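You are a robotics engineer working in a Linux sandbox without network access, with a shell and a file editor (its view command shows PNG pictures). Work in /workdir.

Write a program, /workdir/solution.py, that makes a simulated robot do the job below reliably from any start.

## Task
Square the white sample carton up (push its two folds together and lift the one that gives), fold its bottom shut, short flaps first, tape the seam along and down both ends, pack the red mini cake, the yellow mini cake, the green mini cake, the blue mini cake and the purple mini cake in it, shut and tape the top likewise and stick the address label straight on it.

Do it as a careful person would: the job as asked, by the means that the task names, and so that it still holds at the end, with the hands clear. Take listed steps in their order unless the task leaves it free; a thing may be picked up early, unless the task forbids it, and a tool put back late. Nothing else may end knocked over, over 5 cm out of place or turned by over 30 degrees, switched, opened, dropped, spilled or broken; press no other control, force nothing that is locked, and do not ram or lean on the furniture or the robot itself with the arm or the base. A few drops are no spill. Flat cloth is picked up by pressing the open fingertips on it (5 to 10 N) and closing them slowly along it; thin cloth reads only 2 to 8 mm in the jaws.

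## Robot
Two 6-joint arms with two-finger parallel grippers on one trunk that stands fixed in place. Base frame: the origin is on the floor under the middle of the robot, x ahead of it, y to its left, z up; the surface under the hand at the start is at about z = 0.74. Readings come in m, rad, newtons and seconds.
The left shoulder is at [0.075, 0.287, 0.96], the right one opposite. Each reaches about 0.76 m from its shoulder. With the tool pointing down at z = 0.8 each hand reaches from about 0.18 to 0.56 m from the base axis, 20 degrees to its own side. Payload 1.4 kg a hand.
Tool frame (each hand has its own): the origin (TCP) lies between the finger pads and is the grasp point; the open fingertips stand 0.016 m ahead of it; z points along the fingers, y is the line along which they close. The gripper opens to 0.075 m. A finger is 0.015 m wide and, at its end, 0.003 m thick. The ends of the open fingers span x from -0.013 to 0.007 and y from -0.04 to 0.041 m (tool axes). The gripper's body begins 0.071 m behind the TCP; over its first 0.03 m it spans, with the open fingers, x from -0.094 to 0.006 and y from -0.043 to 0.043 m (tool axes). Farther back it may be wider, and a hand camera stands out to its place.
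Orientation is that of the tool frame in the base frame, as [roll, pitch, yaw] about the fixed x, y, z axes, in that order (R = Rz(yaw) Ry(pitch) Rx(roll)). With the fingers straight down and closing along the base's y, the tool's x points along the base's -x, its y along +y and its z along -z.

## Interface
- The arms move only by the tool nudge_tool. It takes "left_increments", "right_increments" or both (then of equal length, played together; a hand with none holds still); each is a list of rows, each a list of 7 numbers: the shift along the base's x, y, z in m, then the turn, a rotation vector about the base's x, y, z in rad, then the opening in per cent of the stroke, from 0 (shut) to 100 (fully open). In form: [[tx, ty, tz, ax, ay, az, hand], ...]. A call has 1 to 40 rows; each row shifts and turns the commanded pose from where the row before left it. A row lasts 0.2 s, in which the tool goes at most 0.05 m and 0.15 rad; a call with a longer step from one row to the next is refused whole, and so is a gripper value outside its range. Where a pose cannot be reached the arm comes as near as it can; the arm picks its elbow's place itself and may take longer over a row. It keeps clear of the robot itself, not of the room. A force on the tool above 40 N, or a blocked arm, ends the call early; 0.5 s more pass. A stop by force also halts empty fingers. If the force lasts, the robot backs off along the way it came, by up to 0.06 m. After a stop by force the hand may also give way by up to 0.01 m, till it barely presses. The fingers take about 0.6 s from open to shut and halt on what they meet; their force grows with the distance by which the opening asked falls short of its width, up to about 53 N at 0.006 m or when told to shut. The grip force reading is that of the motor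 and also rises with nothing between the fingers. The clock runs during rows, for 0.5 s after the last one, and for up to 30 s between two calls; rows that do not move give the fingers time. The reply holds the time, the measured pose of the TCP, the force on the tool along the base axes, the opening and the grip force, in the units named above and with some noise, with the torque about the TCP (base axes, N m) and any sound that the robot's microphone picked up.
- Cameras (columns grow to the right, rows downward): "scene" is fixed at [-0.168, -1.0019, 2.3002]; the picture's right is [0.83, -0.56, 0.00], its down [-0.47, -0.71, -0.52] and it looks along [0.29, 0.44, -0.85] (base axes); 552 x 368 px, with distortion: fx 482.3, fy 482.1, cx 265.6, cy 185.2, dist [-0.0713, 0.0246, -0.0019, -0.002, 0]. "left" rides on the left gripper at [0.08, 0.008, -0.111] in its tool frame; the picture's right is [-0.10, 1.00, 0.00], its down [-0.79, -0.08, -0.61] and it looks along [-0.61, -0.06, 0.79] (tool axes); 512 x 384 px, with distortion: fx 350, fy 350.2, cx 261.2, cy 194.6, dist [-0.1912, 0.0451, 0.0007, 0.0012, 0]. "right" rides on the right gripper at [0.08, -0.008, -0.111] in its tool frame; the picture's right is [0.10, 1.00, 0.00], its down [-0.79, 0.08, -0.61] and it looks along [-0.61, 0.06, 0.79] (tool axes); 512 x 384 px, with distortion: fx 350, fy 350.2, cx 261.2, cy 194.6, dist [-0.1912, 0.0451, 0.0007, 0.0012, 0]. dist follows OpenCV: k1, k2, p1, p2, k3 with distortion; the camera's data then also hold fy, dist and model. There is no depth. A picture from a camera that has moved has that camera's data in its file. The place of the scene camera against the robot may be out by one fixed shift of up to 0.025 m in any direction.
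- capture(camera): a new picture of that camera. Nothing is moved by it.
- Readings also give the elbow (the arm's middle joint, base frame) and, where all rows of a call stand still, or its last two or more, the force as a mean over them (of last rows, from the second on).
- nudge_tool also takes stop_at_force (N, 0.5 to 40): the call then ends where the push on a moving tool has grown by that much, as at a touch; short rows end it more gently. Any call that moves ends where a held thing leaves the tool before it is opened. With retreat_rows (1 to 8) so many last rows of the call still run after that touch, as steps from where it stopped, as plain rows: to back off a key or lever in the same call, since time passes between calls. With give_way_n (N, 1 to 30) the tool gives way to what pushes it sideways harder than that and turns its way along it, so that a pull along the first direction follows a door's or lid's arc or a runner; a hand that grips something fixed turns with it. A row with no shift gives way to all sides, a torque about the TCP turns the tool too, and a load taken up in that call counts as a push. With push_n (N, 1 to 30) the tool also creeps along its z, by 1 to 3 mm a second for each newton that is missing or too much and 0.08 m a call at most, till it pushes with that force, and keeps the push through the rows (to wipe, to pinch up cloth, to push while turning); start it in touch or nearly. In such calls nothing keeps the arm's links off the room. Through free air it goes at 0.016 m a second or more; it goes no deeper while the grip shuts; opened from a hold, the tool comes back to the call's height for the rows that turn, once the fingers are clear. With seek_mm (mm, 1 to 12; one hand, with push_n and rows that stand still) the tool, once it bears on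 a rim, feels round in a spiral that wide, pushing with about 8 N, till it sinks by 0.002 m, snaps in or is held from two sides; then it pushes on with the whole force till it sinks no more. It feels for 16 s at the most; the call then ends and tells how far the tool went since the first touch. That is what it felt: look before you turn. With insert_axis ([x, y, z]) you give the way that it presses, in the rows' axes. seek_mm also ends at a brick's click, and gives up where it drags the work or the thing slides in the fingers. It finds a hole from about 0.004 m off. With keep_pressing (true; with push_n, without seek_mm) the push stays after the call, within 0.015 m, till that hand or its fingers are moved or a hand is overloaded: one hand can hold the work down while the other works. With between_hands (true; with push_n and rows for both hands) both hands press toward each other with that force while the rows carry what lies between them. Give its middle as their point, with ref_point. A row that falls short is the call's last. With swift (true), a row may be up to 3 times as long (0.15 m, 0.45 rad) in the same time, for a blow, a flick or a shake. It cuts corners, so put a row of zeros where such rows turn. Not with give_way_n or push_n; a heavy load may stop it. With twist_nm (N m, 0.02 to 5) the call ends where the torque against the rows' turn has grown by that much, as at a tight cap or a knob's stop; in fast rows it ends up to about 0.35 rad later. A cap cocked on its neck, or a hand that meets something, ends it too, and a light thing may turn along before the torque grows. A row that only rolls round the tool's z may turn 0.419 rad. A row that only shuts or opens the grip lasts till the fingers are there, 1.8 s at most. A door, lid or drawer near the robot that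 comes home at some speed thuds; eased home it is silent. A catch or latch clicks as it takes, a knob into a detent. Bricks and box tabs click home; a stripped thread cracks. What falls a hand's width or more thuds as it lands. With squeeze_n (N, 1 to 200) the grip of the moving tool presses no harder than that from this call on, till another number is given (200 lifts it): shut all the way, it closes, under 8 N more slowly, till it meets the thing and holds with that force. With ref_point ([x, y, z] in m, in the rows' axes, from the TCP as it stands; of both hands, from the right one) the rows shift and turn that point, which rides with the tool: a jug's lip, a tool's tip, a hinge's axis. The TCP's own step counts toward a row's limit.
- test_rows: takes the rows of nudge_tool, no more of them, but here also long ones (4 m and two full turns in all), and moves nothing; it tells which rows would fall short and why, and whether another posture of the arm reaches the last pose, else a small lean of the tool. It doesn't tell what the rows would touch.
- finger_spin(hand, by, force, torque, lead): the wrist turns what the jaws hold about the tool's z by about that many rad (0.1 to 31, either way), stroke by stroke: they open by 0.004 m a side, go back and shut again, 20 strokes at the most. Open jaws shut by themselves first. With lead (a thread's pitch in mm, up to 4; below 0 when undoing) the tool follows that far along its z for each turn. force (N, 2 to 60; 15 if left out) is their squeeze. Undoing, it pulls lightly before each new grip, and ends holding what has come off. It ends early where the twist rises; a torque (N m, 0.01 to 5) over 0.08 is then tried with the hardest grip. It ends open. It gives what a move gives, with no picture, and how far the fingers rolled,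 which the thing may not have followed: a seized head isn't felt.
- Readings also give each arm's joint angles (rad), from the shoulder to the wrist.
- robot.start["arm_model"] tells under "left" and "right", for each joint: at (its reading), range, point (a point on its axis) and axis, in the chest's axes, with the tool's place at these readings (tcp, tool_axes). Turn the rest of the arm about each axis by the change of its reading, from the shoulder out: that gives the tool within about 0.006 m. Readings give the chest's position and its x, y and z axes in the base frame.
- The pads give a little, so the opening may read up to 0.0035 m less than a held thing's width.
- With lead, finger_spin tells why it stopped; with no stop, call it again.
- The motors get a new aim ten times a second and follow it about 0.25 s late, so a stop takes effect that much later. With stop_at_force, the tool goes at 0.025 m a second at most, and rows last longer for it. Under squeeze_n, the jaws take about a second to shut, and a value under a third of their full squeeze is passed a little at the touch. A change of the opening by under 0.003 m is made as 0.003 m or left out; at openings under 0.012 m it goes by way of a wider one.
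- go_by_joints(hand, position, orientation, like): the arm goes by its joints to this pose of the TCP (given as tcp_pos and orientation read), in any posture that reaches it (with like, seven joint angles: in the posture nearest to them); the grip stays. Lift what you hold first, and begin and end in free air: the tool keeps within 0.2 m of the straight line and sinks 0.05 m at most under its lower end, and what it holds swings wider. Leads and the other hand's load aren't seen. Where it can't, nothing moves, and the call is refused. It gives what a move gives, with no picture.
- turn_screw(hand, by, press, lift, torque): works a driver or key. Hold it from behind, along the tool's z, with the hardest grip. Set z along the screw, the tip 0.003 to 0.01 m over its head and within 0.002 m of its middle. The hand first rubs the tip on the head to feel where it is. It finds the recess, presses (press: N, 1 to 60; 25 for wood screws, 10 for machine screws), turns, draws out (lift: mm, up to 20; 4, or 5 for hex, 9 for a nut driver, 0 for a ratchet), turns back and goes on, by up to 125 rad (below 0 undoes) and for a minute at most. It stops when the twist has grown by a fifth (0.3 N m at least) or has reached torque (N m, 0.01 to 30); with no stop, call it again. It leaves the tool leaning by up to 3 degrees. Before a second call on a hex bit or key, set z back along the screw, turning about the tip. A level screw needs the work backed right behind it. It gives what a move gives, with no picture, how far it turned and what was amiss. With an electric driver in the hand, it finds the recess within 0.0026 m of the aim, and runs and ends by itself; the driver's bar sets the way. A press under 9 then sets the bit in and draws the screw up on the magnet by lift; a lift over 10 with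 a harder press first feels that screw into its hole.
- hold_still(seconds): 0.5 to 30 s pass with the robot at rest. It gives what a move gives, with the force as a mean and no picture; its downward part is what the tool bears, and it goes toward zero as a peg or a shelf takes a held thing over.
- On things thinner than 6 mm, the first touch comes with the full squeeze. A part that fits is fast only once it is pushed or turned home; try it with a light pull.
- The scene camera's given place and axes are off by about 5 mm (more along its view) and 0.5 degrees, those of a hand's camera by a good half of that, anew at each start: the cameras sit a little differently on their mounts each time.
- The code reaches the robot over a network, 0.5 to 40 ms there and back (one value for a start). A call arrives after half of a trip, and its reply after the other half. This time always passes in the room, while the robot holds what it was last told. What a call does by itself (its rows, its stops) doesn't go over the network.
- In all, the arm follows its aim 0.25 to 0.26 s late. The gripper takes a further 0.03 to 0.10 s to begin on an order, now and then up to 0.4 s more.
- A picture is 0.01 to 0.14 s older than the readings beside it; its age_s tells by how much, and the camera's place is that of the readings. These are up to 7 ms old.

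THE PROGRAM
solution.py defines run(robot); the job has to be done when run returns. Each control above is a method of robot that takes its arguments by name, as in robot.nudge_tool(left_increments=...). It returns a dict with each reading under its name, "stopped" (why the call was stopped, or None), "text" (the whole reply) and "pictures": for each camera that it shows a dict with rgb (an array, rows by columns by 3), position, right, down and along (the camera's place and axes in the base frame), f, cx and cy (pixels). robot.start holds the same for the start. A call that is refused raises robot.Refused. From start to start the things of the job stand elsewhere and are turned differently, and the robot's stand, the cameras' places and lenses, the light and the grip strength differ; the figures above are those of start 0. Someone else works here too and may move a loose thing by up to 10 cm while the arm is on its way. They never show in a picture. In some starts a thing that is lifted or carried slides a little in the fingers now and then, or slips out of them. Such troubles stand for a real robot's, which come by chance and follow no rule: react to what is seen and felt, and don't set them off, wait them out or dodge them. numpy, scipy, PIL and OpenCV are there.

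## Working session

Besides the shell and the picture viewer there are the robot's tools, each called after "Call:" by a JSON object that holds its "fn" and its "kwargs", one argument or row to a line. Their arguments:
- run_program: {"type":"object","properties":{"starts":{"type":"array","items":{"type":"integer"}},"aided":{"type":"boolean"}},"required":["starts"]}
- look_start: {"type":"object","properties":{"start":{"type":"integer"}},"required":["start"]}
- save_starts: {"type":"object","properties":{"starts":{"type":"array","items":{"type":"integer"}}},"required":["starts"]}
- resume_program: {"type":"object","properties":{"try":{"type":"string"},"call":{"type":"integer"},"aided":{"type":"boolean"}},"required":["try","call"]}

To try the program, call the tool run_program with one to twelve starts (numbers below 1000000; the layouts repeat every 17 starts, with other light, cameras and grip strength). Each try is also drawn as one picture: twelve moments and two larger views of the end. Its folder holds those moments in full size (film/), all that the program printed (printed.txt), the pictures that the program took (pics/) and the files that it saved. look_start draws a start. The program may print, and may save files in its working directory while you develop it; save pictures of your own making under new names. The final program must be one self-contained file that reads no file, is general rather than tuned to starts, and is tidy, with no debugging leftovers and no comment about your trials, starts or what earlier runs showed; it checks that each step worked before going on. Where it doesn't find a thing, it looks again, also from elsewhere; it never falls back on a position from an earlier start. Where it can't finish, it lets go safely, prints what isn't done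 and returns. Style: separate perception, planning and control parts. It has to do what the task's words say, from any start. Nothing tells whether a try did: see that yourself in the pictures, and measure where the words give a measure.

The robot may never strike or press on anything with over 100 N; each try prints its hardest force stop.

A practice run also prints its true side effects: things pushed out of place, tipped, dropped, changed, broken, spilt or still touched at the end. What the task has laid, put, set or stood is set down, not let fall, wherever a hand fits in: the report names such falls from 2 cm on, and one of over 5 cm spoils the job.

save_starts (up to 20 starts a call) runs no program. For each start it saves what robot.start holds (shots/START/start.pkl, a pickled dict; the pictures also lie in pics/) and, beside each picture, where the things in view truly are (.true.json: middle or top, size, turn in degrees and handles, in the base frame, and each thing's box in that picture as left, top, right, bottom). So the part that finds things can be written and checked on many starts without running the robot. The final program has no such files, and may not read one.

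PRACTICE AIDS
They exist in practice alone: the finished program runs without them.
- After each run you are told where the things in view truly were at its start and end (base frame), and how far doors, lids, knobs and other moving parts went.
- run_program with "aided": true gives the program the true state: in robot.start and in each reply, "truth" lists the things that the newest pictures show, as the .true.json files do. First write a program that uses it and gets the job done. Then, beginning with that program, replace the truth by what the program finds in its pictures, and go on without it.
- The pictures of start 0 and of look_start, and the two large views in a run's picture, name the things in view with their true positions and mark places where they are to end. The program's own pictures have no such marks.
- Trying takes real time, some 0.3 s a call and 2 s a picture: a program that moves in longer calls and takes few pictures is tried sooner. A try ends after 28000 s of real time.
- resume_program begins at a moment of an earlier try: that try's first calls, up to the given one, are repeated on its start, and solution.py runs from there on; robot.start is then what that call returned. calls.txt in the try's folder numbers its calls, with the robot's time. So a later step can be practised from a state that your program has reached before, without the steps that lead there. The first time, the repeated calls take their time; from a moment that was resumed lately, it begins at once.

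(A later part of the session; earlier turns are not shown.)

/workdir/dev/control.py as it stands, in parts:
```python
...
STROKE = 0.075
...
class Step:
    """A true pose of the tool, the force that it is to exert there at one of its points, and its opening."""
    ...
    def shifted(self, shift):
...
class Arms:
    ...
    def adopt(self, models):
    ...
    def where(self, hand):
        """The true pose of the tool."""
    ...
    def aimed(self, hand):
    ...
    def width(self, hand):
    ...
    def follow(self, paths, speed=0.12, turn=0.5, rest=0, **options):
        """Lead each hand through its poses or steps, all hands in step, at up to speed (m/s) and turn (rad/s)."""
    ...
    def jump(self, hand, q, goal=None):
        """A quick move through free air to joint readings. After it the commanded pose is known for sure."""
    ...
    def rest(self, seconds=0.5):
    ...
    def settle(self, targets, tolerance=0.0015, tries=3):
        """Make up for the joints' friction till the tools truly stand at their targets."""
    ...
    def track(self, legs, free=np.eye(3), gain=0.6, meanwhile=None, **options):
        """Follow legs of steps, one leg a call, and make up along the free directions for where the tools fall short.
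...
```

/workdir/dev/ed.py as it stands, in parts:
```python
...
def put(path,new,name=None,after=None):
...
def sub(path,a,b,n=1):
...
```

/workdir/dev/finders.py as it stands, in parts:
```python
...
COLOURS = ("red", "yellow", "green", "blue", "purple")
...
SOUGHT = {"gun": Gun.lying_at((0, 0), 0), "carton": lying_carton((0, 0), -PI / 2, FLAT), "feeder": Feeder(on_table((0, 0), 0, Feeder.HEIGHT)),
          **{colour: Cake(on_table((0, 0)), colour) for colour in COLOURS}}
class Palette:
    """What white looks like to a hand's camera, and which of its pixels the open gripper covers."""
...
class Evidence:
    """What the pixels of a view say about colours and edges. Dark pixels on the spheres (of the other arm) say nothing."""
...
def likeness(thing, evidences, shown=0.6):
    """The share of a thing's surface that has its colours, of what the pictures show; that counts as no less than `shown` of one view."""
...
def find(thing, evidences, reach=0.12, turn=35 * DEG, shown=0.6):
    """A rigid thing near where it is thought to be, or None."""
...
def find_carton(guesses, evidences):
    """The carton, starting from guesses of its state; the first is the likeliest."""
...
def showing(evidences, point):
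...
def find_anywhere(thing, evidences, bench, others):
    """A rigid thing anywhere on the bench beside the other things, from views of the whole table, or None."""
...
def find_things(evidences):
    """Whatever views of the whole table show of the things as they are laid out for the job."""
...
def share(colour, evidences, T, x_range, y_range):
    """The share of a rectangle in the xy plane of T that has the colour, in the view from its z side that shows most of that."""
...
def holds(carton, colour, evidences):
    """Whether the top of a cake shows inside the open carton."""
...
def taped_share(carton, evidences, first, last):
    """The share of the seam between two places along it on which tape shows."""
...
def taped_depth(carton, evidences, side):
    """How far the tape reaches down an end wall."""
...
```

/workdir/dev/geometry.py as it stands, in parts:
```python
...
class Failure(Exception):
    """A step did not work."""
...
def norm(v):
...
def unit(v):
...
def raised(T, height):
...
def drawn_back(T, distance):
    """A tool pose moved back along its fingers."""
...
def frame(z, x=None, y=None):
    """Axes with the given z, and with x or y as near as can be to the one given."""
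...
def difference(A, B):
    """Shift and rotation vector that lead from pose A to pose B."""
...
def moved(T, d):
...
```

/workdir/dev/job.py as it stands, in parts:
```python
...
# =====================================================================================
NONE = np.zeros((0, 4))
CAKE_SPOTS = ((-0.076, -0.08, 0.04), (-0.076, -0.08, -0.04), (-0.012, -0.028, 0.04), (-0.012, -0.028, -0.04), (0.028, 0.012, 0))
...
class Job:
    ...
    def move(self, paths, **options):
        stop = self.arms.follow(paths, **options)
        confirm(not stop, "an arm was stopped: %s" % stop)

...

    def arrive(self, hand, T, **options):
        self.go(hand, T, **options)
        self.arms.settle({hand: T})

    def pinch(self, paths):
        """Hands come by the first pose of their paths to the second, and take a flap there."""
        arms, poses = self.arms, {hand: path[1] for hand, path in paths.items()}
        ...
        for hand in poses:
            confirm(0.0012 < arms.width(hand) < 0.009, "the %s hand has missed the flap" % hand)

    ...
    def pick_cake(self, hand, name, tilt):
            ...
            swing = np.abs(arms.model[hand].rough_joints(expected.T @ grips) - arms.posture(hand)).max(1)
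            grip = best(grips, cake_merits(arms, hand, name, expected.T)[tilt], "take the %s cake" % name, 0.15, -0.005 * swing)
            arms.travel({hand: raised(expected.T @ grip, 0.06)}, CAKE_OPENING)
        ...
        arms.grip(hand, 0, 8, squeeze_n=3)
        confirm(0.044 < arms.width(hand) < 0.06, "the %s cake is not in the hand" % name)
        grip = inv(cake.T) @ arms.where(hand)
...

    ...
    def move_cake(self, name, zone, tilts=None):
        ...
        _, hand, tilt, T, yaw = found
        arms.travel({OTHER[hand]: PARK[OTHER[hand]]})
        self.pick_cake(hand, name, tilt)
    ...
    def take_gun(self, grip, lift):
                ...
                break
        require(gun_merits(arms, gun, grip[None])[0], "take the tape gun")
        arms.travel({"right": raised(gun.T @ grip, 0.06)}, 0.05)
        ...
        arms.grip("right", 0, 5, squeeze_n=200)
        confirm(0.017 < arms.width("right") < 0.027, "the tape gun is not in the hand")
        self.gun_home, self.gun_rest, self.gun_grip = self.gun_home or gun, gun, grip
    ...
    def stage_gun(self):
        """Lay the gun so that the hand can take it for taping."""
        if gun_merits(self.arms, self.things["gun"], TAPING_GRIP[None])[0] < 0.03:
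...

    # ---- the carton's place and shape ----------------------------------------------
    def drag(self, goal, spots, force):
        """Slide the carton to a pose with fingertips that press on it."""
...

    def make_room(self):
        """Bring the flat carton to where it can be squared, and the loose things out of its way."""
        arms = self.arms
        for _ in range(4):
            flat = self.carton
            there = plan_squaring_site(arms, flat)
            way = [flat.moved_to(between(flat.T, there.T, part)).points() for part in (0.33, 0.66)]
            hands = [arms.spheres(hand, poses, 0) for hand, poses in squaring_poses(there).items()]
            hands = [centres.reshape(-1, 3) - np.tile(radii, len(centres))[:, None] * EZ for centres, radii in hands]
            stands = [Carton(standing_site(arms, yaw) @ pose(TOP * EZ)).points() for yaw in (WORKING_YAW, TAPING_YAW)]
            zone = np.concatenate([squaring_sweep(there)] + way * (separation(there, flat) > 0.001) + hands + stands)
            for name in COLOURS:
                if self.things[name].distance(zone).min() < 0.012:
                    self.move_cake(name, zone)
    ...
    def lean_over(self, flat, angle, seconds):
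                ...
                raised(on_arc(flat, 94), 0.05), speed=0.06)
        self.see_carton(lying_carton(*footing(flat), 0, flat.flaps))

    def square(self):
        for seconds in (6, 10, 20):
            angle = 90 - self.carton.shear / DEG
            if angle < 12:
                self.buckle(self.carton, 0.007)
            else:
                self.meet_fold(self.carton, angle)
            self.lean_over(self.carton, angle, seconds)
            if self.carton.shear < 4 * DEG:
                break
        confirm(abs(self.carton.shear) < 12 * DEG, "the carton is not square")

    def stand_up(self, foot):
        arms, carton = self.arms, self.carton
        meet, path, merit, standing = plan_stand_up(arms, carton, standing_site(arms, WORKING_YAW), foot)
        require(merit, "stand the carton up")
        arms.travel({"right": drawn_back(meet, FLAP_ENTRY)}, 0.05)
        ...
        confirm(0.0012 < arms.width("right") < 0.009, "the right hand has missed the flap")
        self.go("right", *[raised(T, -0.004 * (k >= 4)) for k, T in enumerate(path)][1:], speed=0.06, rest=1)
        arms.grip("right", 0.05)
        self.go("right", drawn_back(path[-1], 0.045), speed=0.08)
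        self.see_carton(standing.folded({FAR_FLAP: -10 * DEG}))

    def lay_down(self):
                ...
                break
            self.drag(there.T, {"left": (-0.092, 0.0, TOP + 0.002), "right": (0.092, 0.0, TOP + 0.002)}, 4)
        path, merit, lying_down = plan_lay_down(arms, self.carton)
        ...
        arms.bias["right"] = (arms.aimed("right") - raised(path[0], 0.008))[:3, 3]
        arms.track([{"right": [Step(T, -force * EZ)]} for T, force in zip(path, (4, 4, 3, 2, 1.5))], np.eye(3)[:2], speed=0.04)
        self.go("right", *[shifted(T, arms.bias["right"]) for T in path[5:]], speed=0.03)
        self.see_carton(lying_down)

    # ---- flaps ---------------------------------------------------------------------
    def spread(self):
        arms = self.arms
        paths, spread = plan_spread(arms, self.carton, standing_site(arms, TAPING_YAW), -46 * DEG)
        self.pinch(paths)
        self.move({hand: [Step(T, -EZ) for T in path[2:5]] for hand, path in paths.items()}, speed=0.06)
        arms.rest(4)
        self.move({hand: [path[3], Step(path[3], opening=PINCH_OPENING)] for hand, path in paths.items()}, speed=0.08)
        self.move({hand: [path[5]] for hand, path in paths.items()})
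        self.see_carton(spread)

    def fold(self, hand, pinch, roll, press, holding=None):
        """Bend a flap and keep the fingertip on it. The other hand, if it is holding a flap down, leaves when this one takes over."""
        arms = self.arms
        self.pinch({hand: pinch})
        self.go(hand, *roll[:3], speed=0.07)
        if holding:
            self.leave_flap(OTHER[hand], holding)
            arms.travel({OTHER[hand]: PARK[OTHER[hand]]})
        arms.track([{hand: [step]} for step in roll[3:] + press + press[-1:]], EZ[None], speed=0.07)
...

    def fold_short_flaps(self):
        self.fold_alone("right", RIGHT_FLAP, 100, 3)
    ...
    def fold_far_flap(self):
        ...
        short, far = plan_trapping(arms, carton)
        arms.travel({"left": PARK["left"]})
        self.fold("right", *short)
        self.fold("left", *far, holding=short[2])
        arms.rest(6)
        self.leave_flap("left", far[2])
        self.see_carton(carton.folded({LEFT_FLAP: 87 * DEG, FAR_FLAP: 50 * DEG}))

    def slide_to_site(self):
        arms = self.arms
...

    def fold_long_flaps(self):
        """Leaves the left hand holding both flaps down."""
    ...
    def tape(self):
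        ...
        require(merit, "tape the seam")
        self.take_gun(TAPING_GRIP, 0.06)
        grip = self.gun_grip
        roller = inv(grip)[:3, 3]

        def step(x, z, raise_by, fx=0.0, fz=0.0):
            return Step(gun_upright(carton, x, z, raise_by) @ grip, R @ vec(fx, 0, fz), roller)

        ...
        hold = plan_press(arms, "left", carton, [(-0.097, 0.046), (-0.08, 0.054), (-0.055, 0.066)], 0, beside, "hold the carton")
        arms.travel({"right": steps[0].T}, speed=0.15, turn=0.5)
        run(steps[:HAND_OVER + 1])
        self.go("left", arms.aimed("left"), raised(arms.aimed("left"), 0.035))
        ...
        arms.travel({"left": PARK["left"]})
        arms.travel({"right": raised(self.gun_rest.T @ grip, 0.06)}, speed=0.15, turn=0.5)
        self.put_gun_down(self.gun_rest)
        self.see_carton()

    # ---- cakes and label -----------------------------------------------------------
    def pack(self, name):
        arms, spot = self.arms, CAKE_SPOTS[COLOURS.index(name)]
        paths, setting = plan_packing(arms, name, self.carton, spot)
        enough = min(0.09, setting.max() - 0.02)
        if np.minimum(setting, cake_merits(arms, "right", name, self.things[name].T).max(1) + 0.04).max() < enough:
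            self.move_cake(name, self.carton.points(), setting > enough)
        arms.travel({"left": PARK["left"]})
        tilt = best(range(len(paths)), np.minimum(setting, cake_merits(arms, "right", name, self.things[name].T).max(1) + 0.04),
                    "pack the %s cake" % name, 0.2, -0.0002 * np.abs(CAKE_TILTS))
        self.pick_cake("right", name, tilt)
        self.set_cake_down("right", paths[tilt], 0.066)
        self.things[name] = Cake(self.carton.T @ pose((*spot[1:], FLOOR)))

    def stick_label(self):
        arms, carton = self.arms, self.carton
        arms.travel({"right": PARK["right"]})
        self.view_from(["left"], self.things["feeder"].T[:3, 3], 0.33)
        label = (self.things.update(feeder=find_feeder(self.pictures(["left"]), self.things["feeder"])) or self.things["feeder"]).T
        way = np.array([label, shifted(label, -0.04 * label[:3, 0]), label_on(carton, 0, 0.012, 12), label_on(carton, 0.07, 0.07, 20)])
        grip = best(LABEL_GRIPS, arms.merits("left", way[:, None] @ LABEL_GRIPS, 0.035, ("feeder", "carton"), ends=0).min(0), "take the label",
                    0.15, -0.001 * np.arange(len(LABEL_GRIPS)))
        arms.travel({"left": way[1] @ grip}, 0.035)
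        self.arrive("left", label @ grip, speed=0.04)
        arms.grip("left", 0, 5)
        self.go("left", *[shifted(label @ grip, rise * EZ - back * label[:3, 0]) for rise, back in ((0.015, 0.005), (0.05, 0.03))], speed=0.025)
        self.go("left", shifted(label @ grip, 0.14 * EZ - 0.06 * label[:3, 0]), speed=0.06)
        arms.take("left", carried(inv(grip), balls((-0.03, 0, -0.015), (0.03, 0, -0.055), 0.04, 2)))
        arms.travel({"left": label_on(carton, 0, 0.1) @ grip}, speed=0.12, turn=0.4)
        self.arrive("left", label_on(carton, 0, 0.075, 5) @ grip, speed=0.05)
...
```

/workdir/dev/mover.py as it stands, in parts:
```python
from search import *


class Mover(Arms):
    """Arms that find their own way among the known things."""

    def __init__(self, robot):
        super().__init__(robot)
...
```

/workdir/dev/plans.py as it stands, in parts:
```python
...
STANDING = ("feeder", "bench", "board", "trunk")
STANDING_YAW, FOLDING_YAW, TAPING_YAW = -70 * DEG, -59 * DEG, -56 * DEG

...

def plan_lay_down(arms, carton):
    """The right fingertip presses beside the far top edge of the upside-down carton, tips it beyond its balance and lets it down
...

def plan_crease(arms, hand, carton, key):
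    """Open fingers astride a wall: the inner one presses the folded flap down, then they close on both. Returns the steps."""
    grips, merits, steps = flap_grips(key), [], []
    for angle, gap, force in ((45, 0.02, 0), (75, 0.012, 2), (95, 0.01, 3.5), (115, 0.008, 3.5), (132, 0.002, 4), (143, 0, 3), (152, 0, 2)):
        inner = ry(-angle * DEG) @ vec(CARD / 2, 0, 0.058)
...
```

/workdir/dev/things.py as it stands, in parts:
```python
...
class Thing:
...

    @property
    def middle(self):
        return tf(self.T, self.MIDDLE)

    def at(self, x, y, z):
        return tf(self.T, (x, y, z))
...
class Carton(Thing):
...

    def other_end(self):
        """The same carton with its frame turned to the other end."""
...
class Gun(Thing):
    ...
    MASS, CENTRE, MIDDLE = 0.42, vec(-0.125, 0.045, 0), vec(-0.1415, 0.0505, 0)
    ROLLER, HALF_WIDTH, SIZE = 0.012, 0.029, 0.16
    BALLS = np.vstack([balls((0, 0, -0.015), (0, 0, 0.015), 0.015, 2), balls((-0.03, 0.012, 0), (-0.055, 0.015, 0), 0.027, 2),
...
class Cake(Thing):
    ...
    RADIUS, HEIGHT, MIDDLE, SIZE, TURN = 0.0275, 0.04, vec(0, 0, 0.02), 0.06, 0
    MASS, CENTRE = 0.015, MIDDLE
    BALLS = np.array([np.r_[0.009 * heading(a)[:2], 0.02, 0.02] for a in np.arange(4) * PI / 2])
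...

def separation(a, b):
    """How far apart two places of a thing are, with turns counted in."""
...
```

```bash
cd /workdir/dev && cat > survey.py <<'E'
from control import *
E
cat > worker.py <<'E'
from plans import *


# =====================================================================================
# Control: looking at the things and handling the loose ones
# =====================================================================================
SURVEY = {
    "left": [(-0.4, -0.4, 2.1, 1.3, 1.3, -1.6), (0.8, 0.1, 2.1, 1.1, 2.4, -1.0), (0.6, 0.3, 1.4, 1.2, 1.8, -0.8),
             (0.6, 0.1, 1.6, 1.0, 1.6, 0.4), (0.4, -0.4, 2.3, 0.4, 1.2, 1.7), (0.2, 0.0, 2.2, 0.3, 0.8, 1.4),
             (0.2, 0.4, 1.7, 1.3, 0.8, 1.6), (0.0, 0.0, 1.5, 1.4, 1.57, 0.0)],
    "right": [(0.7, -0.1, 2.2, 0.5, 2.4, -0.9), (0.0, -0.2, 2.2, 0.7, 2.3, -1.8), (-0.8, 0.4, 1.4, 1.3, 1.6, -1.1),
              (-0.8, 0.0, 2.1, 0.9, 0.9, 1.4), (-0.3, 0.0, 1.7, 1.3, 1.8, 1.6), (0.4, 0.2, 1.3, 1.4, 1.5, 1.5),
              (0.2, 0.3, 1.9, 0.8, 0.8, 1.8), (0.0, -0.1, 1.5, 1.3, 1.57, 0.0)]}
SIGHT = {"left": unit(vec(0.25, -0.6, -0.75)), "right": unit(vec(0.4, 0.3, -0.85))}
LOOKOUTS = (("left", 0.4, 0.05), ("right", 0.42, -0.55), ("left", 0.6, 0.2), ("right", 0.3, -0.25), ("left", 0.62, -0.1),
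            ("right", 0.65, -0.4), ("left", 0.3, 0.3), ("right", 0.45, -0.1))


def confirm(condition, otherwise):
    if not condition:
        raise Failure(otherwise)


class Worker:
    """Keeps track of where the things are, and takes and puts the loose ones."""

    def __init__(self, robot):
        self.arms = Mover(robot)
        self.things = self.arms.things
        self.palettes = {}
        self.seen = []      # the evidence of the last look
        self.guesses = []   # states in which the present motion may leave the carton
        self.loads = {}     # for a hand that holds something: its name, the thing where it lay, and the tool's pose in its frame
        self.gun_home = None

    @property
    def carton(self):
        return self.things["carton"]

    # ---- looking -------------------------------------------------------------------
    def survey(self):
        """Look over the whole table, calibrate the arms on it and find the things."""
        arms, views = self.arms, []
        arms.swing({hand: [PARK[hand]] for hand in SIDE})
        for hand in SIDE:
            for posture in SURVEY[hand]:
                arms.jump(hand, vec(*posture))
                arms.rest()
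                views.append(arms.look(hand))
            arms.jump(hand, PARK[hand])
        models, misfit = calibrate(views)
        confirm(misfit < 1.5, "the views of the table do not fit together")
        arms.adopt(models)
        self.palettes = {hand: Palette([view for view in views if view.hand == hand]) for hand in SIDE}
        self.things.update(find_things([Evidence(view, self.palettes[view.hand]) for view in views]))
        for name in SOUGHT:
            self.known(name)

    def look(self, hands, on_wood=None):
        arms = self.arms
        arms.rest()
        self.seen = [Evidence(arms.look(hand), self.palettes[hand], arms.spheres(OTHER[hand], arms.where(OTHER[hand])), on_wood) for hand in hands]
        return self.seen

    def view_from(self, hands, target, distance=0.42, sight=None):
        def viewpoints(hands):
            return {hand: plan_view(self.arms, hand, target, SIGHT[hand] if sight is None else sight, distance) for hand in hands}

        try:
            self.arms.travel(viewpoints(hands), STROKE)
        except Failure:
            for hand in hands:
                self.arms.travel(viewpoints([hand]), STROKE)

    def look_for(self, name, thing):
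        """Search the whole table for a thing, from more and more places."""
        evidences, others = [], [other for key, other in self.things.items() if key not in (name, "table")]
        for hand, x, y in LOOKOUTS:
            with contextlib.suppress(Failure):
                self.park(OTHER[hand])
                self.view_from([hand], vec(x, y, TABLE_Z), 0.5, vec(x - 0.2, 0, -0.7))
                evidences += self.look([hand])
                found = find_anywhere(thing, evidences, self.things["bench"], others)
                if found:
                    self.things[name] = found
                    return found
        raise Failure("the %s is not to be found" % (name + " cake" * (name in COLOURS)))

    def known(self, name):
        return self.things.get(name) or self.look_for(name, SOUGHT[name])

    def still_there(self, name, hand, tolerance, **options):
        """Measure a thing anew from where the hand is. One that does not show is no longer known."""
        expected = self.things.pop(name)
        found = find(expected, self.look([hand]), **options)
        confirm(found, "the %s is gone from its place" % (name + " cake" * (name in COLOURS)))
        self.things[name] = found
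        return separation(found, expected) < tolerance

    def see(self, name, hand, distance):
        for _ in range(3):
            self.view_from([hand], self.known(name).middle, distance)
            if self.still_there(name, hand, 0.04):
                break
        return self.things[name]

    def see_carton(self, *guesses, hands=tuple(SIDE)):
        """Measure the carton anew, and note loose things that have moved. The given hands are free to move for a good view."""
        guesses, self.guesses = guesses or self.guesses or [self.carton], []
        for _ in range(3):
            self.things["carton"] = guesses[0]
            self.view_from(hands, guesses[0].middle)
            self.look(SIDE, lambda points: np.abs(self.things["bench"].inside(points) - 0.25) < 0.25)
            self.things["carton"] = find_carton(guesses, self.seen)
            if norm(self.carton.middle - guesses[0].middle) < 0.05:
                break
            guesses = [self.carton]
        if likeness(self.carton, self.seen) < 0.6:
            self.look_for("carton", self.carton)
        self.things.update(find_moved({name: self.things[name] for name in ("gun", *COLOURS) if name in self.things}, self.seen))
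        return self.carton

    # ---- small motions -------------------------------------------------------------
    def park(self, *hands):
        away = [hand for hand in hands if np.abs(self.arms.posture(hand) - PARK[hand]).max() > 0.02]
        self.arms.travel({hand: PARK[hand] for hand in away})

    def move(self, paths, **options):
        stop = self.arms.follow(paths, **options)
        confirm(not stop, "an arm was stopped: %s" % stop)

    def go(self, hand, *path, **options):
        self.move({hand: path}, **options)

    def arrive(self, hand, T, opening=None, **options):
        self.go(hand, Step(T, opening=opening), **options)
        self.arms.settle({hand: T})

    def pinch(self, paths):
        """Hands come by the first pose of their paths to the second, and take a flap there."""
        arms, poses = self.arms, {hand: path[1] for hand, path in paths.items()}
        arms.travel({hand: path[0] for hand, path in paths.items()}, PINCH_OPENING)
        self.move({hand: [T] for hand, T in poses.items()}, speed=0.08)
        arms.settle(poses, 0.003, 2)
        self.move({hand: [Step(arms.aimed(hand), opening=0)] for hand in poses}, rest=3)
        for hand in poses:
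            confirm(0.0012 < arms.width(hand) < 0.009, "the %s hand has missed the flap" % hand)

    def withdraw(self, hand):
        """Open a hand and draw it back from whatever it touches."""
        arms, here = self.arms, self.arms.where(hand)
        arms.let_go(hand, min(STROKE, max(PINCH_OPENING, arms.width(hand) + 0.01)))
        for T in (raised(drawn_back(here, 0.04), 0.015), raised(drawn_back(here, 0.05), 0.08)):
            if arms.merits(hand, T, without=("carton",), alone=False) > 0:
                arms.go(hand, T)

    def recover(self):
        """After a trouble: stop pressing, put back what the hands still hold, draw them away and look at the carton."""
        arms = self.arms
        arms.follow({hand: [arms.where(hand)] for hand in SIDE})
        for hand in list(self.loads):
            if arms.width(hand) < self.loads[hand][1].THICKNESS:
                del self.loads[hand]
        for hand in sorted(SIDE, key=lambda hand: hand not in self.loads):
            with contextlib.suppress(Failure):
                self.put_down(hand) if hand in self.loads else self.withdraw(hand)
        self.park(*(set(SIDE) - set(self.loads)))
        for hand in list(self.loads):
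            self.put_down(hand)
        for hand in SIDE:
            arms.grip(hand, STROKE, 1, squeeze_n=200)
        if "carton" in self.things:
            self.see_carton(self.carton, *self.guesses)

    # ---- loose things --------------------------------------------------------------
    def lift(self, hand, name, grip, height, speed):
        thing = self.things.pop(name)
        self.loads[hand] = name, thing, grip
        self.arms.take(hand, carried(inv(grip), thing.BALLS), thing.MASS, tf(inv(grip), thing.CENTRE))
        self.go(hand, raised(thing.T @ grip, height), speed=speed)

    def put_down(self, hand, T=None):
        """Set what the hand holds on the table, with the tool at T or else where it was taken."""
        arms, (name, thing, grip) = self.arms, self.loads[hand]
        T = thing.T @ grip if T is None else T
        arms.travel({hand: raised(T, 0.05)}, speed=0.14, turn=0.5)
        self.go(hand, raised(T, 0.015), speed=0.08)
        arms.settle({hand: raised(T, 0.015)}, 0.004, 1)
        self.go(hand, Step(raised(arms.aimed(hand), -0.016), -5 * thing.MASS * EZ, tf(inv(grip), thing.CENTRE)), speed=0.04)
        del self.loads[hand]
        self.things[name] = thing.moved_to(T @ inv(grip))
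        arms.let_go(hand, min(STROKE, arms.width(hand) + 0.028))
        self.go(hand, raised(T, 0.06))
        arms.grip(hand, STROKE, 1, squeeze_n=200)

    def pick_cake(self, hand, name, tilt):
        """Take a cake with the given tilt of the tool."""
        arms, grips = self.arms, cake_grips([CAKE_TILTS[tilt]], CAKE_YAWS)
        for _ in range(3):
            cake = self.things[name]
            swing = np.abs(arms.model[hand].rough_joints(cake.T @ grips) - arms.posture(hand)).max(1)
            grip = best(grips, cake_merits(arms, hand, name, cake.T)[tilt], "take the %s cake" % name, 0.15, -0.005 * swing)
            arms.travel({hand: raised(cake.T @ grip, 0.06)}, CAKE_OPENING)
            if self.still_there(name, hand, 0.015):
                break
        T = self.things[name].T @ grip
        self.go(hand, raised(T, 0.04), raised(T, 0.002), speed=0.08)
        arms.settle({hand: T})
        arms.grip(hand, 0, 8, squeeze_n=3)
        confirm(0.044 < arms.width(hand) < 0.06, "the %s cake is not in the hand" % name)
        self.lift(hand, name, grip, 0.07, 0.1)

    def move_cake(self, name, zone, tilts=None):
        hand, tilt, there = plan_cake_move(self.arms, name, zone, tilts)
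        self.park(OTHER[hand])
        self.pick_cake(hand, name, tilt)
        self.put_down(hand, there)

    def take_gun(self, grip):
        arms = self.arms
        for _ in range(3):
            gun = self.see("gun", "right", 0.36)
            require(gun_merits(arms, gun, grip[None])[0], "take the tape gun")
            arms.travel({"right": raised(gun.T @ grip, 0.07)}, STROKE)
            if stays(gun, self.look(["right"])):
                break
        self.go("right", Step(raised(gun.T @ grip, 0.05), opening=0.05), gun.T @ grip, speed=0.08)
        arms.settle({"right": gun.T @ grip})
        arms.grip("right", 0, 5)
        confirm(0.017 < arms.width("right") < 0.031, "the tape gun is not in the hand")
        self.gun_home = self.gun_home or gun
        self.lift("right", "gun", grip, 0.05, 0.05)

    def move_gun(self, places, liking, taping=False):
        grip, place = plan_gun_move(self.arms, self.things["gun"], places, liking, taping)
        self.take_gun(grip)
        self.put_down("right", place.T @ grip)

    def stage_gun(self):
        """Lay the gun so that the hand can take it for taping."""
        gun = self.known("gun")
        if gun_merits(self.arms, gun, TAPING_GRIP[None])[0] < 0.03:
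            places = gun_places((22, 28, 34, 40))
            self.move_gun(places, [-separation(place, self.gun_home or gun) for place in places], True)

    def return_gun(self):
        home = self.gun_home
        if home and separation(self.known("gun"), home) > 0.02:
            nearer = unit((arm_base("right") - home.middle) * vec(1, 1, 0))
            self.move_gun([home.moved_to(shifted(home.T, shift * nearer)) for shift in (0, 0.012, 0.024)], (0, -1, -2))
            confirm(separation(self.see("gun", "right", 0.36), home) < 0.05, "the tape gun is not back in its place")

    def clear(self, zone):
        """Move the cakes and the gun away from the zone's points."""
        arms = self.arms
        for name in COLOURS:
            if self.known(name) and clearance(arms, zone, [name]) < 0.012:
                self.move_cake(name, zone)
        gun = self.known("gun")
        if clearance(arms, zone, ["gun"]) < 0.012:
            places = [place for place in gun_places((0, 12, 24, 30, 36)) if min(block.distance(zone).min() for block in place.blocks()) > 0.02]
            self.move_gun(places, [0.2 * (gun_merits(arms, place, TAPING_GRIP[None])[0] > 0.06) - separation(place, gun) for place in places])
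E
cat > /tmp/e.py <<'E'
from ed import *
s=open('job.py').read()
a=s.index("    # ---- the carton's place and shape")
open('job.py','w').write('''from worker import *


# =====================================================================================
# Control: the steps of the job
# =====================================================================================
class Job(Worker):
    """Each step begins from the state that was last seen, so that it can be taken up again after a trouble."""

    def __init__(self, robot):
        super().__init__(robot)
        self.retry = 0

'''+s[a:])
J='job.py'
sub('mover.py','from search import *\n\n\n','''from search import *


PARK = {"left": vec(-0.5, -0.3, 1.7, 1.3, 1.57, 0), "right": vec(-0.7, -0.3, 1.7, 1.3, 1.57, 0)}


''')
F='finders.py'
put(F,'''
def find_moved(things, evidences):
    """Those of the named things that show elsewhere than they were thought to be."""
    moved_things = {}
    for name, thing in things.items():
        views = showing(evidences, thing.middle)
        found = find(thing, views) if views and likeness(thing, views) < 0.4 else None
        if found and separation(found, thing) > 0.02:
            moved_things[name] = found
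    return moved_things
''',after='showing')
put(F,'''
def stays(thing, evidences):
    """Whether what little the pictures show of a thing is where it is thought to be."""
    return likeness(thing, evidences, 0.05) > 0.6
''',after='find_moved')
sub('things.py','ROLLER, HALF_WIDTH, SIZE = 0.012, 0.029, 0.16','ROLLER, HALF_WIDTH, SIZE, THICKNESS = 0.012, 0.029, 0.16, 0.012')
sub('things.py','MASS, CENTRE = 0.015, MIDDLE','MASS, CENTRE, THICKNESS = 0.015, MIDDLE, 0.03')
put(J,'''
    def make_room(self):
        """Bring the flat carton to where it can be squared, and the loose things out of its way."""
        for _ in range(5):
            flat = self.carton
            there = plan_squaring_site(self.arms, flat)
            self.clear(squaring_zone(self.arms, flat, there))
            if there is flat and separation(self.see_carton(), flat) < 0.02:
                return
            if there is not flat:
                self.drag(there.T, {"left": (-0.1, 0.004, 0), "right": (0.08, 0.006, 0)})
        raise Failure("the flat carton does not come to its place")
''')
sub(J,'def drag(self, goal, spots, force):','def drag(self, goal, spots, force=4):')
sub(J,"        self.see_carton(lying_carton(*footing(flat), 0, flat.flaps))\n","        self.see_carton(flat.sheared(0))\n")
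put(J,'''
    def square(self):
        for seconds in (6, 10, 20):
            if self.carton.shear < 4 * DEG:
                break
            angle = 90 - self.carton.shear / DEG
            if angle < 12:
                self.make_room()
            self.guesses = [self.carton.sheared(shear * DEG) for shear in (0, 45)]
            if angle < 12:
                self.buckle(self.carton, (0.007, 0.0085, 0.006)[self.retry % 3])
            else:
                self.meet_fold(self.carton, angle)
            self.lean_over(self.carton, angle, seconds)
        confirm(abs(self.carton.shear) < 12 * DEG, "the carton is not square")
''')
sub(J,'WORKING_YAW','STANDING_YAW',0)
sub(J,'''        self.go("right", *[raised(T, -0.004 * (k >= 4))''','''        self.guesses = [standing.folded({FAR_FLAP: -10 * DEG}), carton]
        self.go("right", *[raised(T, -0.004 * (k >= 4))''')
sub(J,'''        self.see_carton(standing.folded({FAR_FLAP: -10 * DEG}))''','''        confirm(not self.see_carton().lies, "the carton has fallen back")''')
sub(J,'{"left": (-0.092, 0.0, TOP + 0.002), "right": (0.092, 0.0, TOP + 0.002)}, 4)','TOP_SPOTS)')
sub(J,'class Job(Worker):','TOP_SPOTS = {"left": (-0.092, 0, TOP + 0.002), "right": (0.092, 0, TOP + 0.002)}\n\n\nclass Job(Worker):')
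sub(J,'''        arms.track([{"right": [Step(T, -force * EZ)]} for T, force in zip(path, (4,''','''        self.guesses = [lying_down.moved_to(shifted(lying_down.T, 0.05 * lying_down.T[:3, 2])), self.carton]
        arms.track([{"right": [Step(T, -force * EZ)]} for T, force in zip(path, (4,''')
sub(J,'        self.see_carton(lying_down)\n','        confirm(self.see_carton().lies, "the carton has not tipped over")\n')
put(J,'''
    def upend(self):
        """Stand the squared carton on its top flaps."""
        if self.carton.lies:
            self.square()
            self.stand_up(HEIGHT / 2 + FLAP)

    def turn_over(self):
        if self.carton.shut:
            self.lay_down()
        if self.carton.lies:
            self.stand_up(TOP)
        self.spread()
''',after='lay_down')
put(J,'''
    def spread(self):
        """Slide the open carton to its site and bend its long flaps outward, clear of the short ones."""
        arms, site = self.arms, standing_site(self.arms, FOLDING_YAW)
        if max(self.carton.flaps[key] for key in LONG_FLAPS) < -12 * DEG and stands_at(self.carton, site, 0.025, 5 * DEG):
            return
        paths, merit, spread = plan_spread(arms, self.carton, site, -46 * DEG)
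        if merit < 0:
            self.slide_to(site)
            paths, merit, spread = plan_spread(arms, self.carton, site, -46 * DEG)
        require(merit, "spread the long flaps")
        self.pinch(paths)
        self.move({hand: [Step(T, -EZ) for T in path[2:5]] for hand, path in paths.items()}, speed=0.06)
        arms.rest(4)
        self.move({hand: [path[3], Step(path[3], opening=PINCH_OPENING)] for hand, path in paths.items()}, speed=0.08)
        self.move({hand: [path[5]] for hand, path in paths.items()})
        confirm(max(self.see_carton(spread).flaps[key] for key in LONG_FLAPS[:1]) < 9, "")
''')
sub(J,'''        confirm(max(self.see_carton(spread).flaps[key] for key in LONG_FLAPS[:1]) < 9, "")''','''        flaps = self.see_carton(spread).flaps
        confirm(max(flaps[key] for key in LONG_FLAPS) < -4 * DEG, "the long flaps do not stay spread")''')
sub(J,'        arms.travel({OTHER[hand]: PARK[OTHER[hand]]})','        self.park(OTHER[hand])',0)
sub(J,'arms.travel({"left": PARK["left"]})','self.park("left")',0)
sub(J,'arms.travel({"right": PARK["right"]})','self.park("right")',0)
put(J,'''
    def crease(self, hand, key, last):
        """Bend a flap far beyond level, so that it springs back to level."""
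        arms, carton = self.arms, self.carton
        steps = plan_crease(arms, hand, carton, key, last)
        arms.travel({OTHER[hand]: PARK[OTHER[hand]], hand: raised(steps[0].T, 0.03)}, steps[0].opening)
        arms.track([{hand: [step]} for step in steps[:1] * 2 + steps + steps[-1:]], speed=0.05)
        arms.rest(2)
        self.go(hand, *[Step(step.T, opening=step.opening) for step in steps[-2::-1]], raised(steps[0].T, 0.03), speed=0.06)
        self.see_carton(carton.folded({key: PI / 2}))
''')
sub('plans.py','def plan_crease(arms, hand, carton, key):','def plan_crease(arms, hand, carton, key, last):')
sub('plans.py','(152, 0, 2)','(last, 0, 2)')
sub('plans.py','then they close on both. Returns','then they close on both up to the last angle. Returns')
put(J,'''
    def fold_right_flap(self):
        if self.carton.flaps[RIGHT_FLAP] < 42 * DEG:
            self.fold_alone("right", RIGHT_FLAP, 100, 3 + 4 * self.retry)
            confirm(self.carton.flaps[RIGHT_FLAP] > 42 * DEG, "the right flap has sprung back")
        for last in (152, 157, 162):
            if self.carton.flaps[RIGHT_FLAP] < 82 * DEG:
                self.crease("right", RIGHT_FLAP, last)
        confirm(self.carton.flaps[RIGHT_FLAP] > 75 * DEG, "the right flap does not stay down")
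''',name='fold_short_flaps')
sub(J,'''        self.fold("right", *short)
''','''        self.guesses = [carton.folded({LEFT_FLAP: 87 * DEG, FAR_FLAP: 50 * DEG})]
        self.fold("right", *short)
''')
sub(J,'''        self.see_carton(carton.folded({LEFT_FLAP: 87 * DEG, FAR_FLAP: 50 * DEG}))''','''        confirm(self.see_carton().traps_short_flaps, "the far flap does not lie over the short ones")''')
sub('things.py','''    def other_end(self):''','''    @property
    def traps_short_flaps(self):
        return min(self.flaps[key] for key in SHORT_FLAPS) > 68 * DEG and self.flaps[FAR_FLAP] > 28 * DEG

    def other_end(self):''')
put('things.py','''
def stands_at(thing, site, distance, angle):
    off = difference(thing.T, site)
    return norm(off[:2]) < distance and abs(off[5]) < angle
''',after='separation')
put(J,'''
    def slide_to(self, site):
        for _ in range(2):
            if stands_at(self.carton, site, 0.016, 4 * DEG):
                break
            if self.carton.shut:
                self.drag(raised(site, self.carton.T[2, 3] - TABLE_Z), TOP_SPOTS)
                continue
            hand, path, there = plan_slide(self.arms, self.carton, site)
            self.park(OTHER[hand])
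            self.pinch({hand: path})
            self.go(hand, Step(path[2], -0.5 * EZ), speed=0.04, turn=0.15)
            self.arms.settle({hand: path[2]}, 0.003, 2)
            self.go(hand, Step(path[2], opening=PINCH_OPENING), path[3], speed=0.08)
            self.see_carton(there)
''',name='slide_to_site')
put(J,'''
    def hold_long_flaps(self):
        """Leaves the left hand holding both flaps down."""
        arms, carton = self.arms, self.carton
        hold = plan_press(arms, "left", carton, [(-0.075, 0)], STROKE, alone=False)
        arms.travel({"left": raised(hold, 0.065)}, STROKE)
        self.go("left", raised(hold, 0.04), Step(raised(hold, 0.025), -3 * EZ), Step(hold, -10 * EZ), Step(hold, -16 * EZ), speed=0.04)
        carton = self.see_carton(carton.closed(), carton.closed(60 * DEG), hands=["right"])
        self.guesses = [carton.closed(), carton.closed(52 * DEG)]
        confirm(carton.shut, "the long flaps are not down")

    def close(self):
        """Fold the upper flaps shut, short ones first, and tape them."""
        if self.is_taped():
            return
        self.stage_gun()
        if not self.carton.traps_short_flaps:
            self.spread()
            self.fold_right_flap()
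            self.fold_far_flap()
        for key in LONG_FLAPS:
            if self.carton.flaps[key] < 40 * DEG:
                self.fold_alone("left", key, 90, 6 + 4 * self.retry)
        self.slide_to(standing_site(self.arms, TAPING_YAW))
        self.hold_long_flaps()
        self.tape()
        confirm(self.is_taped(), "the tape does not run along the seam and down both ends")
''',name='fold_long_flaps')
sub(J,'''        self.take_gun(TAPING_GRIP, 0.06)
        grip = self.gun_grip
        roller = inv(grip)[:3, 3]
''','')
sub(J,'''@ grip, R @ vec(fx, 0, fz), roller)''','''@ TAPING_GRIP, R @ vec(fx, 0, fz), inv(TAPING_GRIP)[:3, 3])''')
sub(J,'''        arms.travel({"right": steps[0].T}, speed=0.15, turn=0.5)
''','''        self.take_gun(TAPING_GRIP)
        arms.travel({"right": steps[0].T}, speed=0.15, turn=0.5)
''')
sub(J,'''        arms.travel({"right": raised(self.gun_rest.T @ grip, 0.06)}, speed=0.15, turn=0.5)
        self.put_gun_down(self.gun_rest)
''','''        self.put_down("right")
''')
put(J,'''
    def is_taped(self):
        """Judge the tape by the last look at the carton and by one more at its right end."""
        carton = self.carton
        if not carton.shut or taped_share(carton, self.seen, -0.115, 0.115) < 0.85 or taped_depth(carton, self.seen, -1) < 0.028:
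            return False
        self.view_from(["right"], carton.at(END, 0, 0.02), 0.33, carton.T[:3, :3] @ vec(-0.75, 0.3, -0.6))
        return taped_depth(carton, self.look(["right"]), 1) >= 0.028
''',after='tape')
put(J,'''
    def pack(self, name):
        arms = self.arms
        if name not in self.things and holds(self.carton, name, self.seen):
            return
        self.spread()
        paths, setting = plan_packing(arms, self.carton, COLOURS.index(name))

        def merits():
            return np.minimum(setting, cake_merits(arms, "right", name, self.known(name).T).max(1) + 0.04)

        enough = min(0.09, setting.max() - 0.02)
        if merits().max() < enough:
            self.move_cake(name, self.carton.points(), setting > enough)
        self.park("left")
        tilt = best(range(len(paths)), merits(), "pack the %s cake" % name, 0.2, -0.0002 * np.abs(CAKE_TILTS))
        entry, above, low, there, clear = paths[tilt]
        self.pick_cake("right", name, tilt)
        arms.travel({"right": entry}, speed=0.16, turn=0.55)
        self.arrive("right", above, speed=0.1)
        arms.bias["right"] = (arms.aimed("right") - above)[:3, 3]
        arms.track([{"right": [Step(T)]} for T in (low, there, raised(there, -0.004))], speed=0.06)
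        del self.loads["right"]
        arms.let_go("right", 0.066)
        self.go("right", clear, entry, speed=0.1)
        arms.grip("right", STROKE, 1, squeeze_n=200)
        confirm(holds(self.see_carton(), name, self.seen), "the %s cake does not show in the carton" % name)
''')
put(J,'''
    def take_label(self):
        """Peel the label off its feeder by its free end. Returns the tool's pose in the label's frame."""
        arms, carton = self.arms, self.carton
        self.park("right")
        feeder = self.see("feeder", "left", 0.33)
        label = feeder.T
        confirm(share("white", self.seen, label, (-0.02, 0.05), (-0.03, 0.03)) > 0.4, "there is no label on the feeder")
        way = np.array([label, shifted(label, -0.04 * label[:3, 0]), label_on(carton, 0, 0.012, 12), label_on(carton, 0.07, 0.07, 20)])
        grip = best(LABEL_GRIPS, arms.merits("left", way[:, None] @ LABEL_GRIPS, 0.035, ("feeder", "carton"), ends=0).min(0), "take the label",
                    0.15, -0.001 * np.arange(len(LABEL_GRIPS)))
        arms.travel({"left": way[1] @ grip}, 0.035)
        self.arrive("left", label @ grip, speed=0.04)
        arms.grip("left", 0, 5)
        self.go("left", *[shifted(label @ grip, rise * EZ - back * label[:3, 0]) for rise, back in ((0.015, 0.005), (0.05, 0.03))], speed=0.025)
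        self.go("left", shifted(label @ grip, 0.14 * EZ - 0.06 * label[:3, 0]), speed=0.06)
        arms.take("left", carried(inv(grip), balls((-0.03, 0, -0.015), (0.03, 0, -0.055), 0.04, 2)))
        return grip

    def lay_label(self, grip):
        """Lower the label onto the carton, free end first; the right hand holds that end while the left lets go."""
        arms, carton = self.arms, self.carton
        arms.travel({"left": label_on(carton, 0, 0.1) @ grip}, speed=0.12, turn=0.4)
        self.arrive("left", label_on(carton, 0, 0.075, 5) @ grip, speed=0.05)
        offset = (arms.aimed("left") - label_on(carton, 0, 0.075, 5) @ grip)[:3, 3]
        self.go("left", *[shifted(label_on(carton, 0, height, pitch) @ grip, offset) for height, pitch in ((0.04, 15), (0.012, 12))], speed=0.03)
        arms.take("left", NOTHING)
        dab = plan_press(arms, "right", carton, [(0.015, 0)], alone=False)
        arms.travel({"right": raised(dab, 0.05)}, 0)
        self.go("right", dab, Step(dab, -8 * EZ), speed=0.05)
        arms.grip("left", 0.014)
        self.go("left", label_on(carton, 0.05, 0.012, 12) @ grip, speed=0.02)
        self.go("left", label_on(carton, 0.07, 0.07, 20) @ grip)
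        self.go("right", dab, raised(dab, 0.05))

    def is_labelled(self):
        """Whether, in the last look at the carton, something hides the middle of its tape."""
        return taped_share(self.carton, self.seen, -0.055, 0.025) < 0.25

    def stick_label(self):
        if not self.is_labelled():
            self.lay_label(self.take_label())
        self.park("left")
        for x in (0.028, -0.015, -0.055):
            dab = plan_press(self.arms, "right", self.carton, [(x, 0)], 0.04)
            self.arms.travel({"right": raised(dab, 0.04)}, 0.04)
            self.go("right", dab, Step(dab, -7 * EZ), dab, raised(dab, 0.04), speed=0.06)
        self.see_carton()
        confirm(self.is_labelled(), "the label does not show on the carton")

    # ---- the whole job -------------------------------------------------------------
    def steps(self):
        return [("find the things", self.survey), ("square the carton up", self.upend), ("fold and tape its bottom", self.close),
                ("turn it over", self.turn_over), *[("pack the %s cake" % name, functools.partial(self.pack, name)) for name in COLOURS],
                ("shut and tape the top", self.close), ("stick the label on", self.stick_label)]

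    def attempt(self, step, tries=4):
        """Take a step, again after each trouble. Returns whether it worked."""
        troubles = Failure, self.arms.robot.Refused
        for self.retry in range(tries):
            try:
                step()
                return True
            except troubles as trouble:
                print("Trouble: %s." % trouble)
            with contextlib.suppress(*troubles):
                self.recover()
        return False


def run(robot):
    job = Job(robot)
    left_to_do = [what for what, _ in itertools.dropwhile(lambda step: job.attempt(step[1]), job.steps())]
    for what, step in (("put the tape gun back", job.return_gun), ("draw the hands back", functools.partial(job.park, *SIDE))):
        if not job.attempt(step, 3):
            left_to_do.append(what)
    print("Not done: %s." % "; ".join(left_to_do) if left_to_do else "The carton is packed, taped and labelled.")
''',name='stick_label')
sub('mover.py','np.zeros((0, 4))','NOTHING',0)
sub('mover.py','\n\n\nclass Mover','\nNOTHING = np.zeros((0, 4))\n\n\nclass Mover')
sub('worker.py','''    def arrive(self, hand, T, opening=None, **options):
        self.go(hand, Step(T, opening=opening), **options)''','''    def arrive(self, hand, T, **options):
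        self.go(hand, T, **options)''')
E
./py /tmp/e.py; python -m pyflakes --version 2>&1 | head -1
```

```text
python3.13: No module named pyflakes
```

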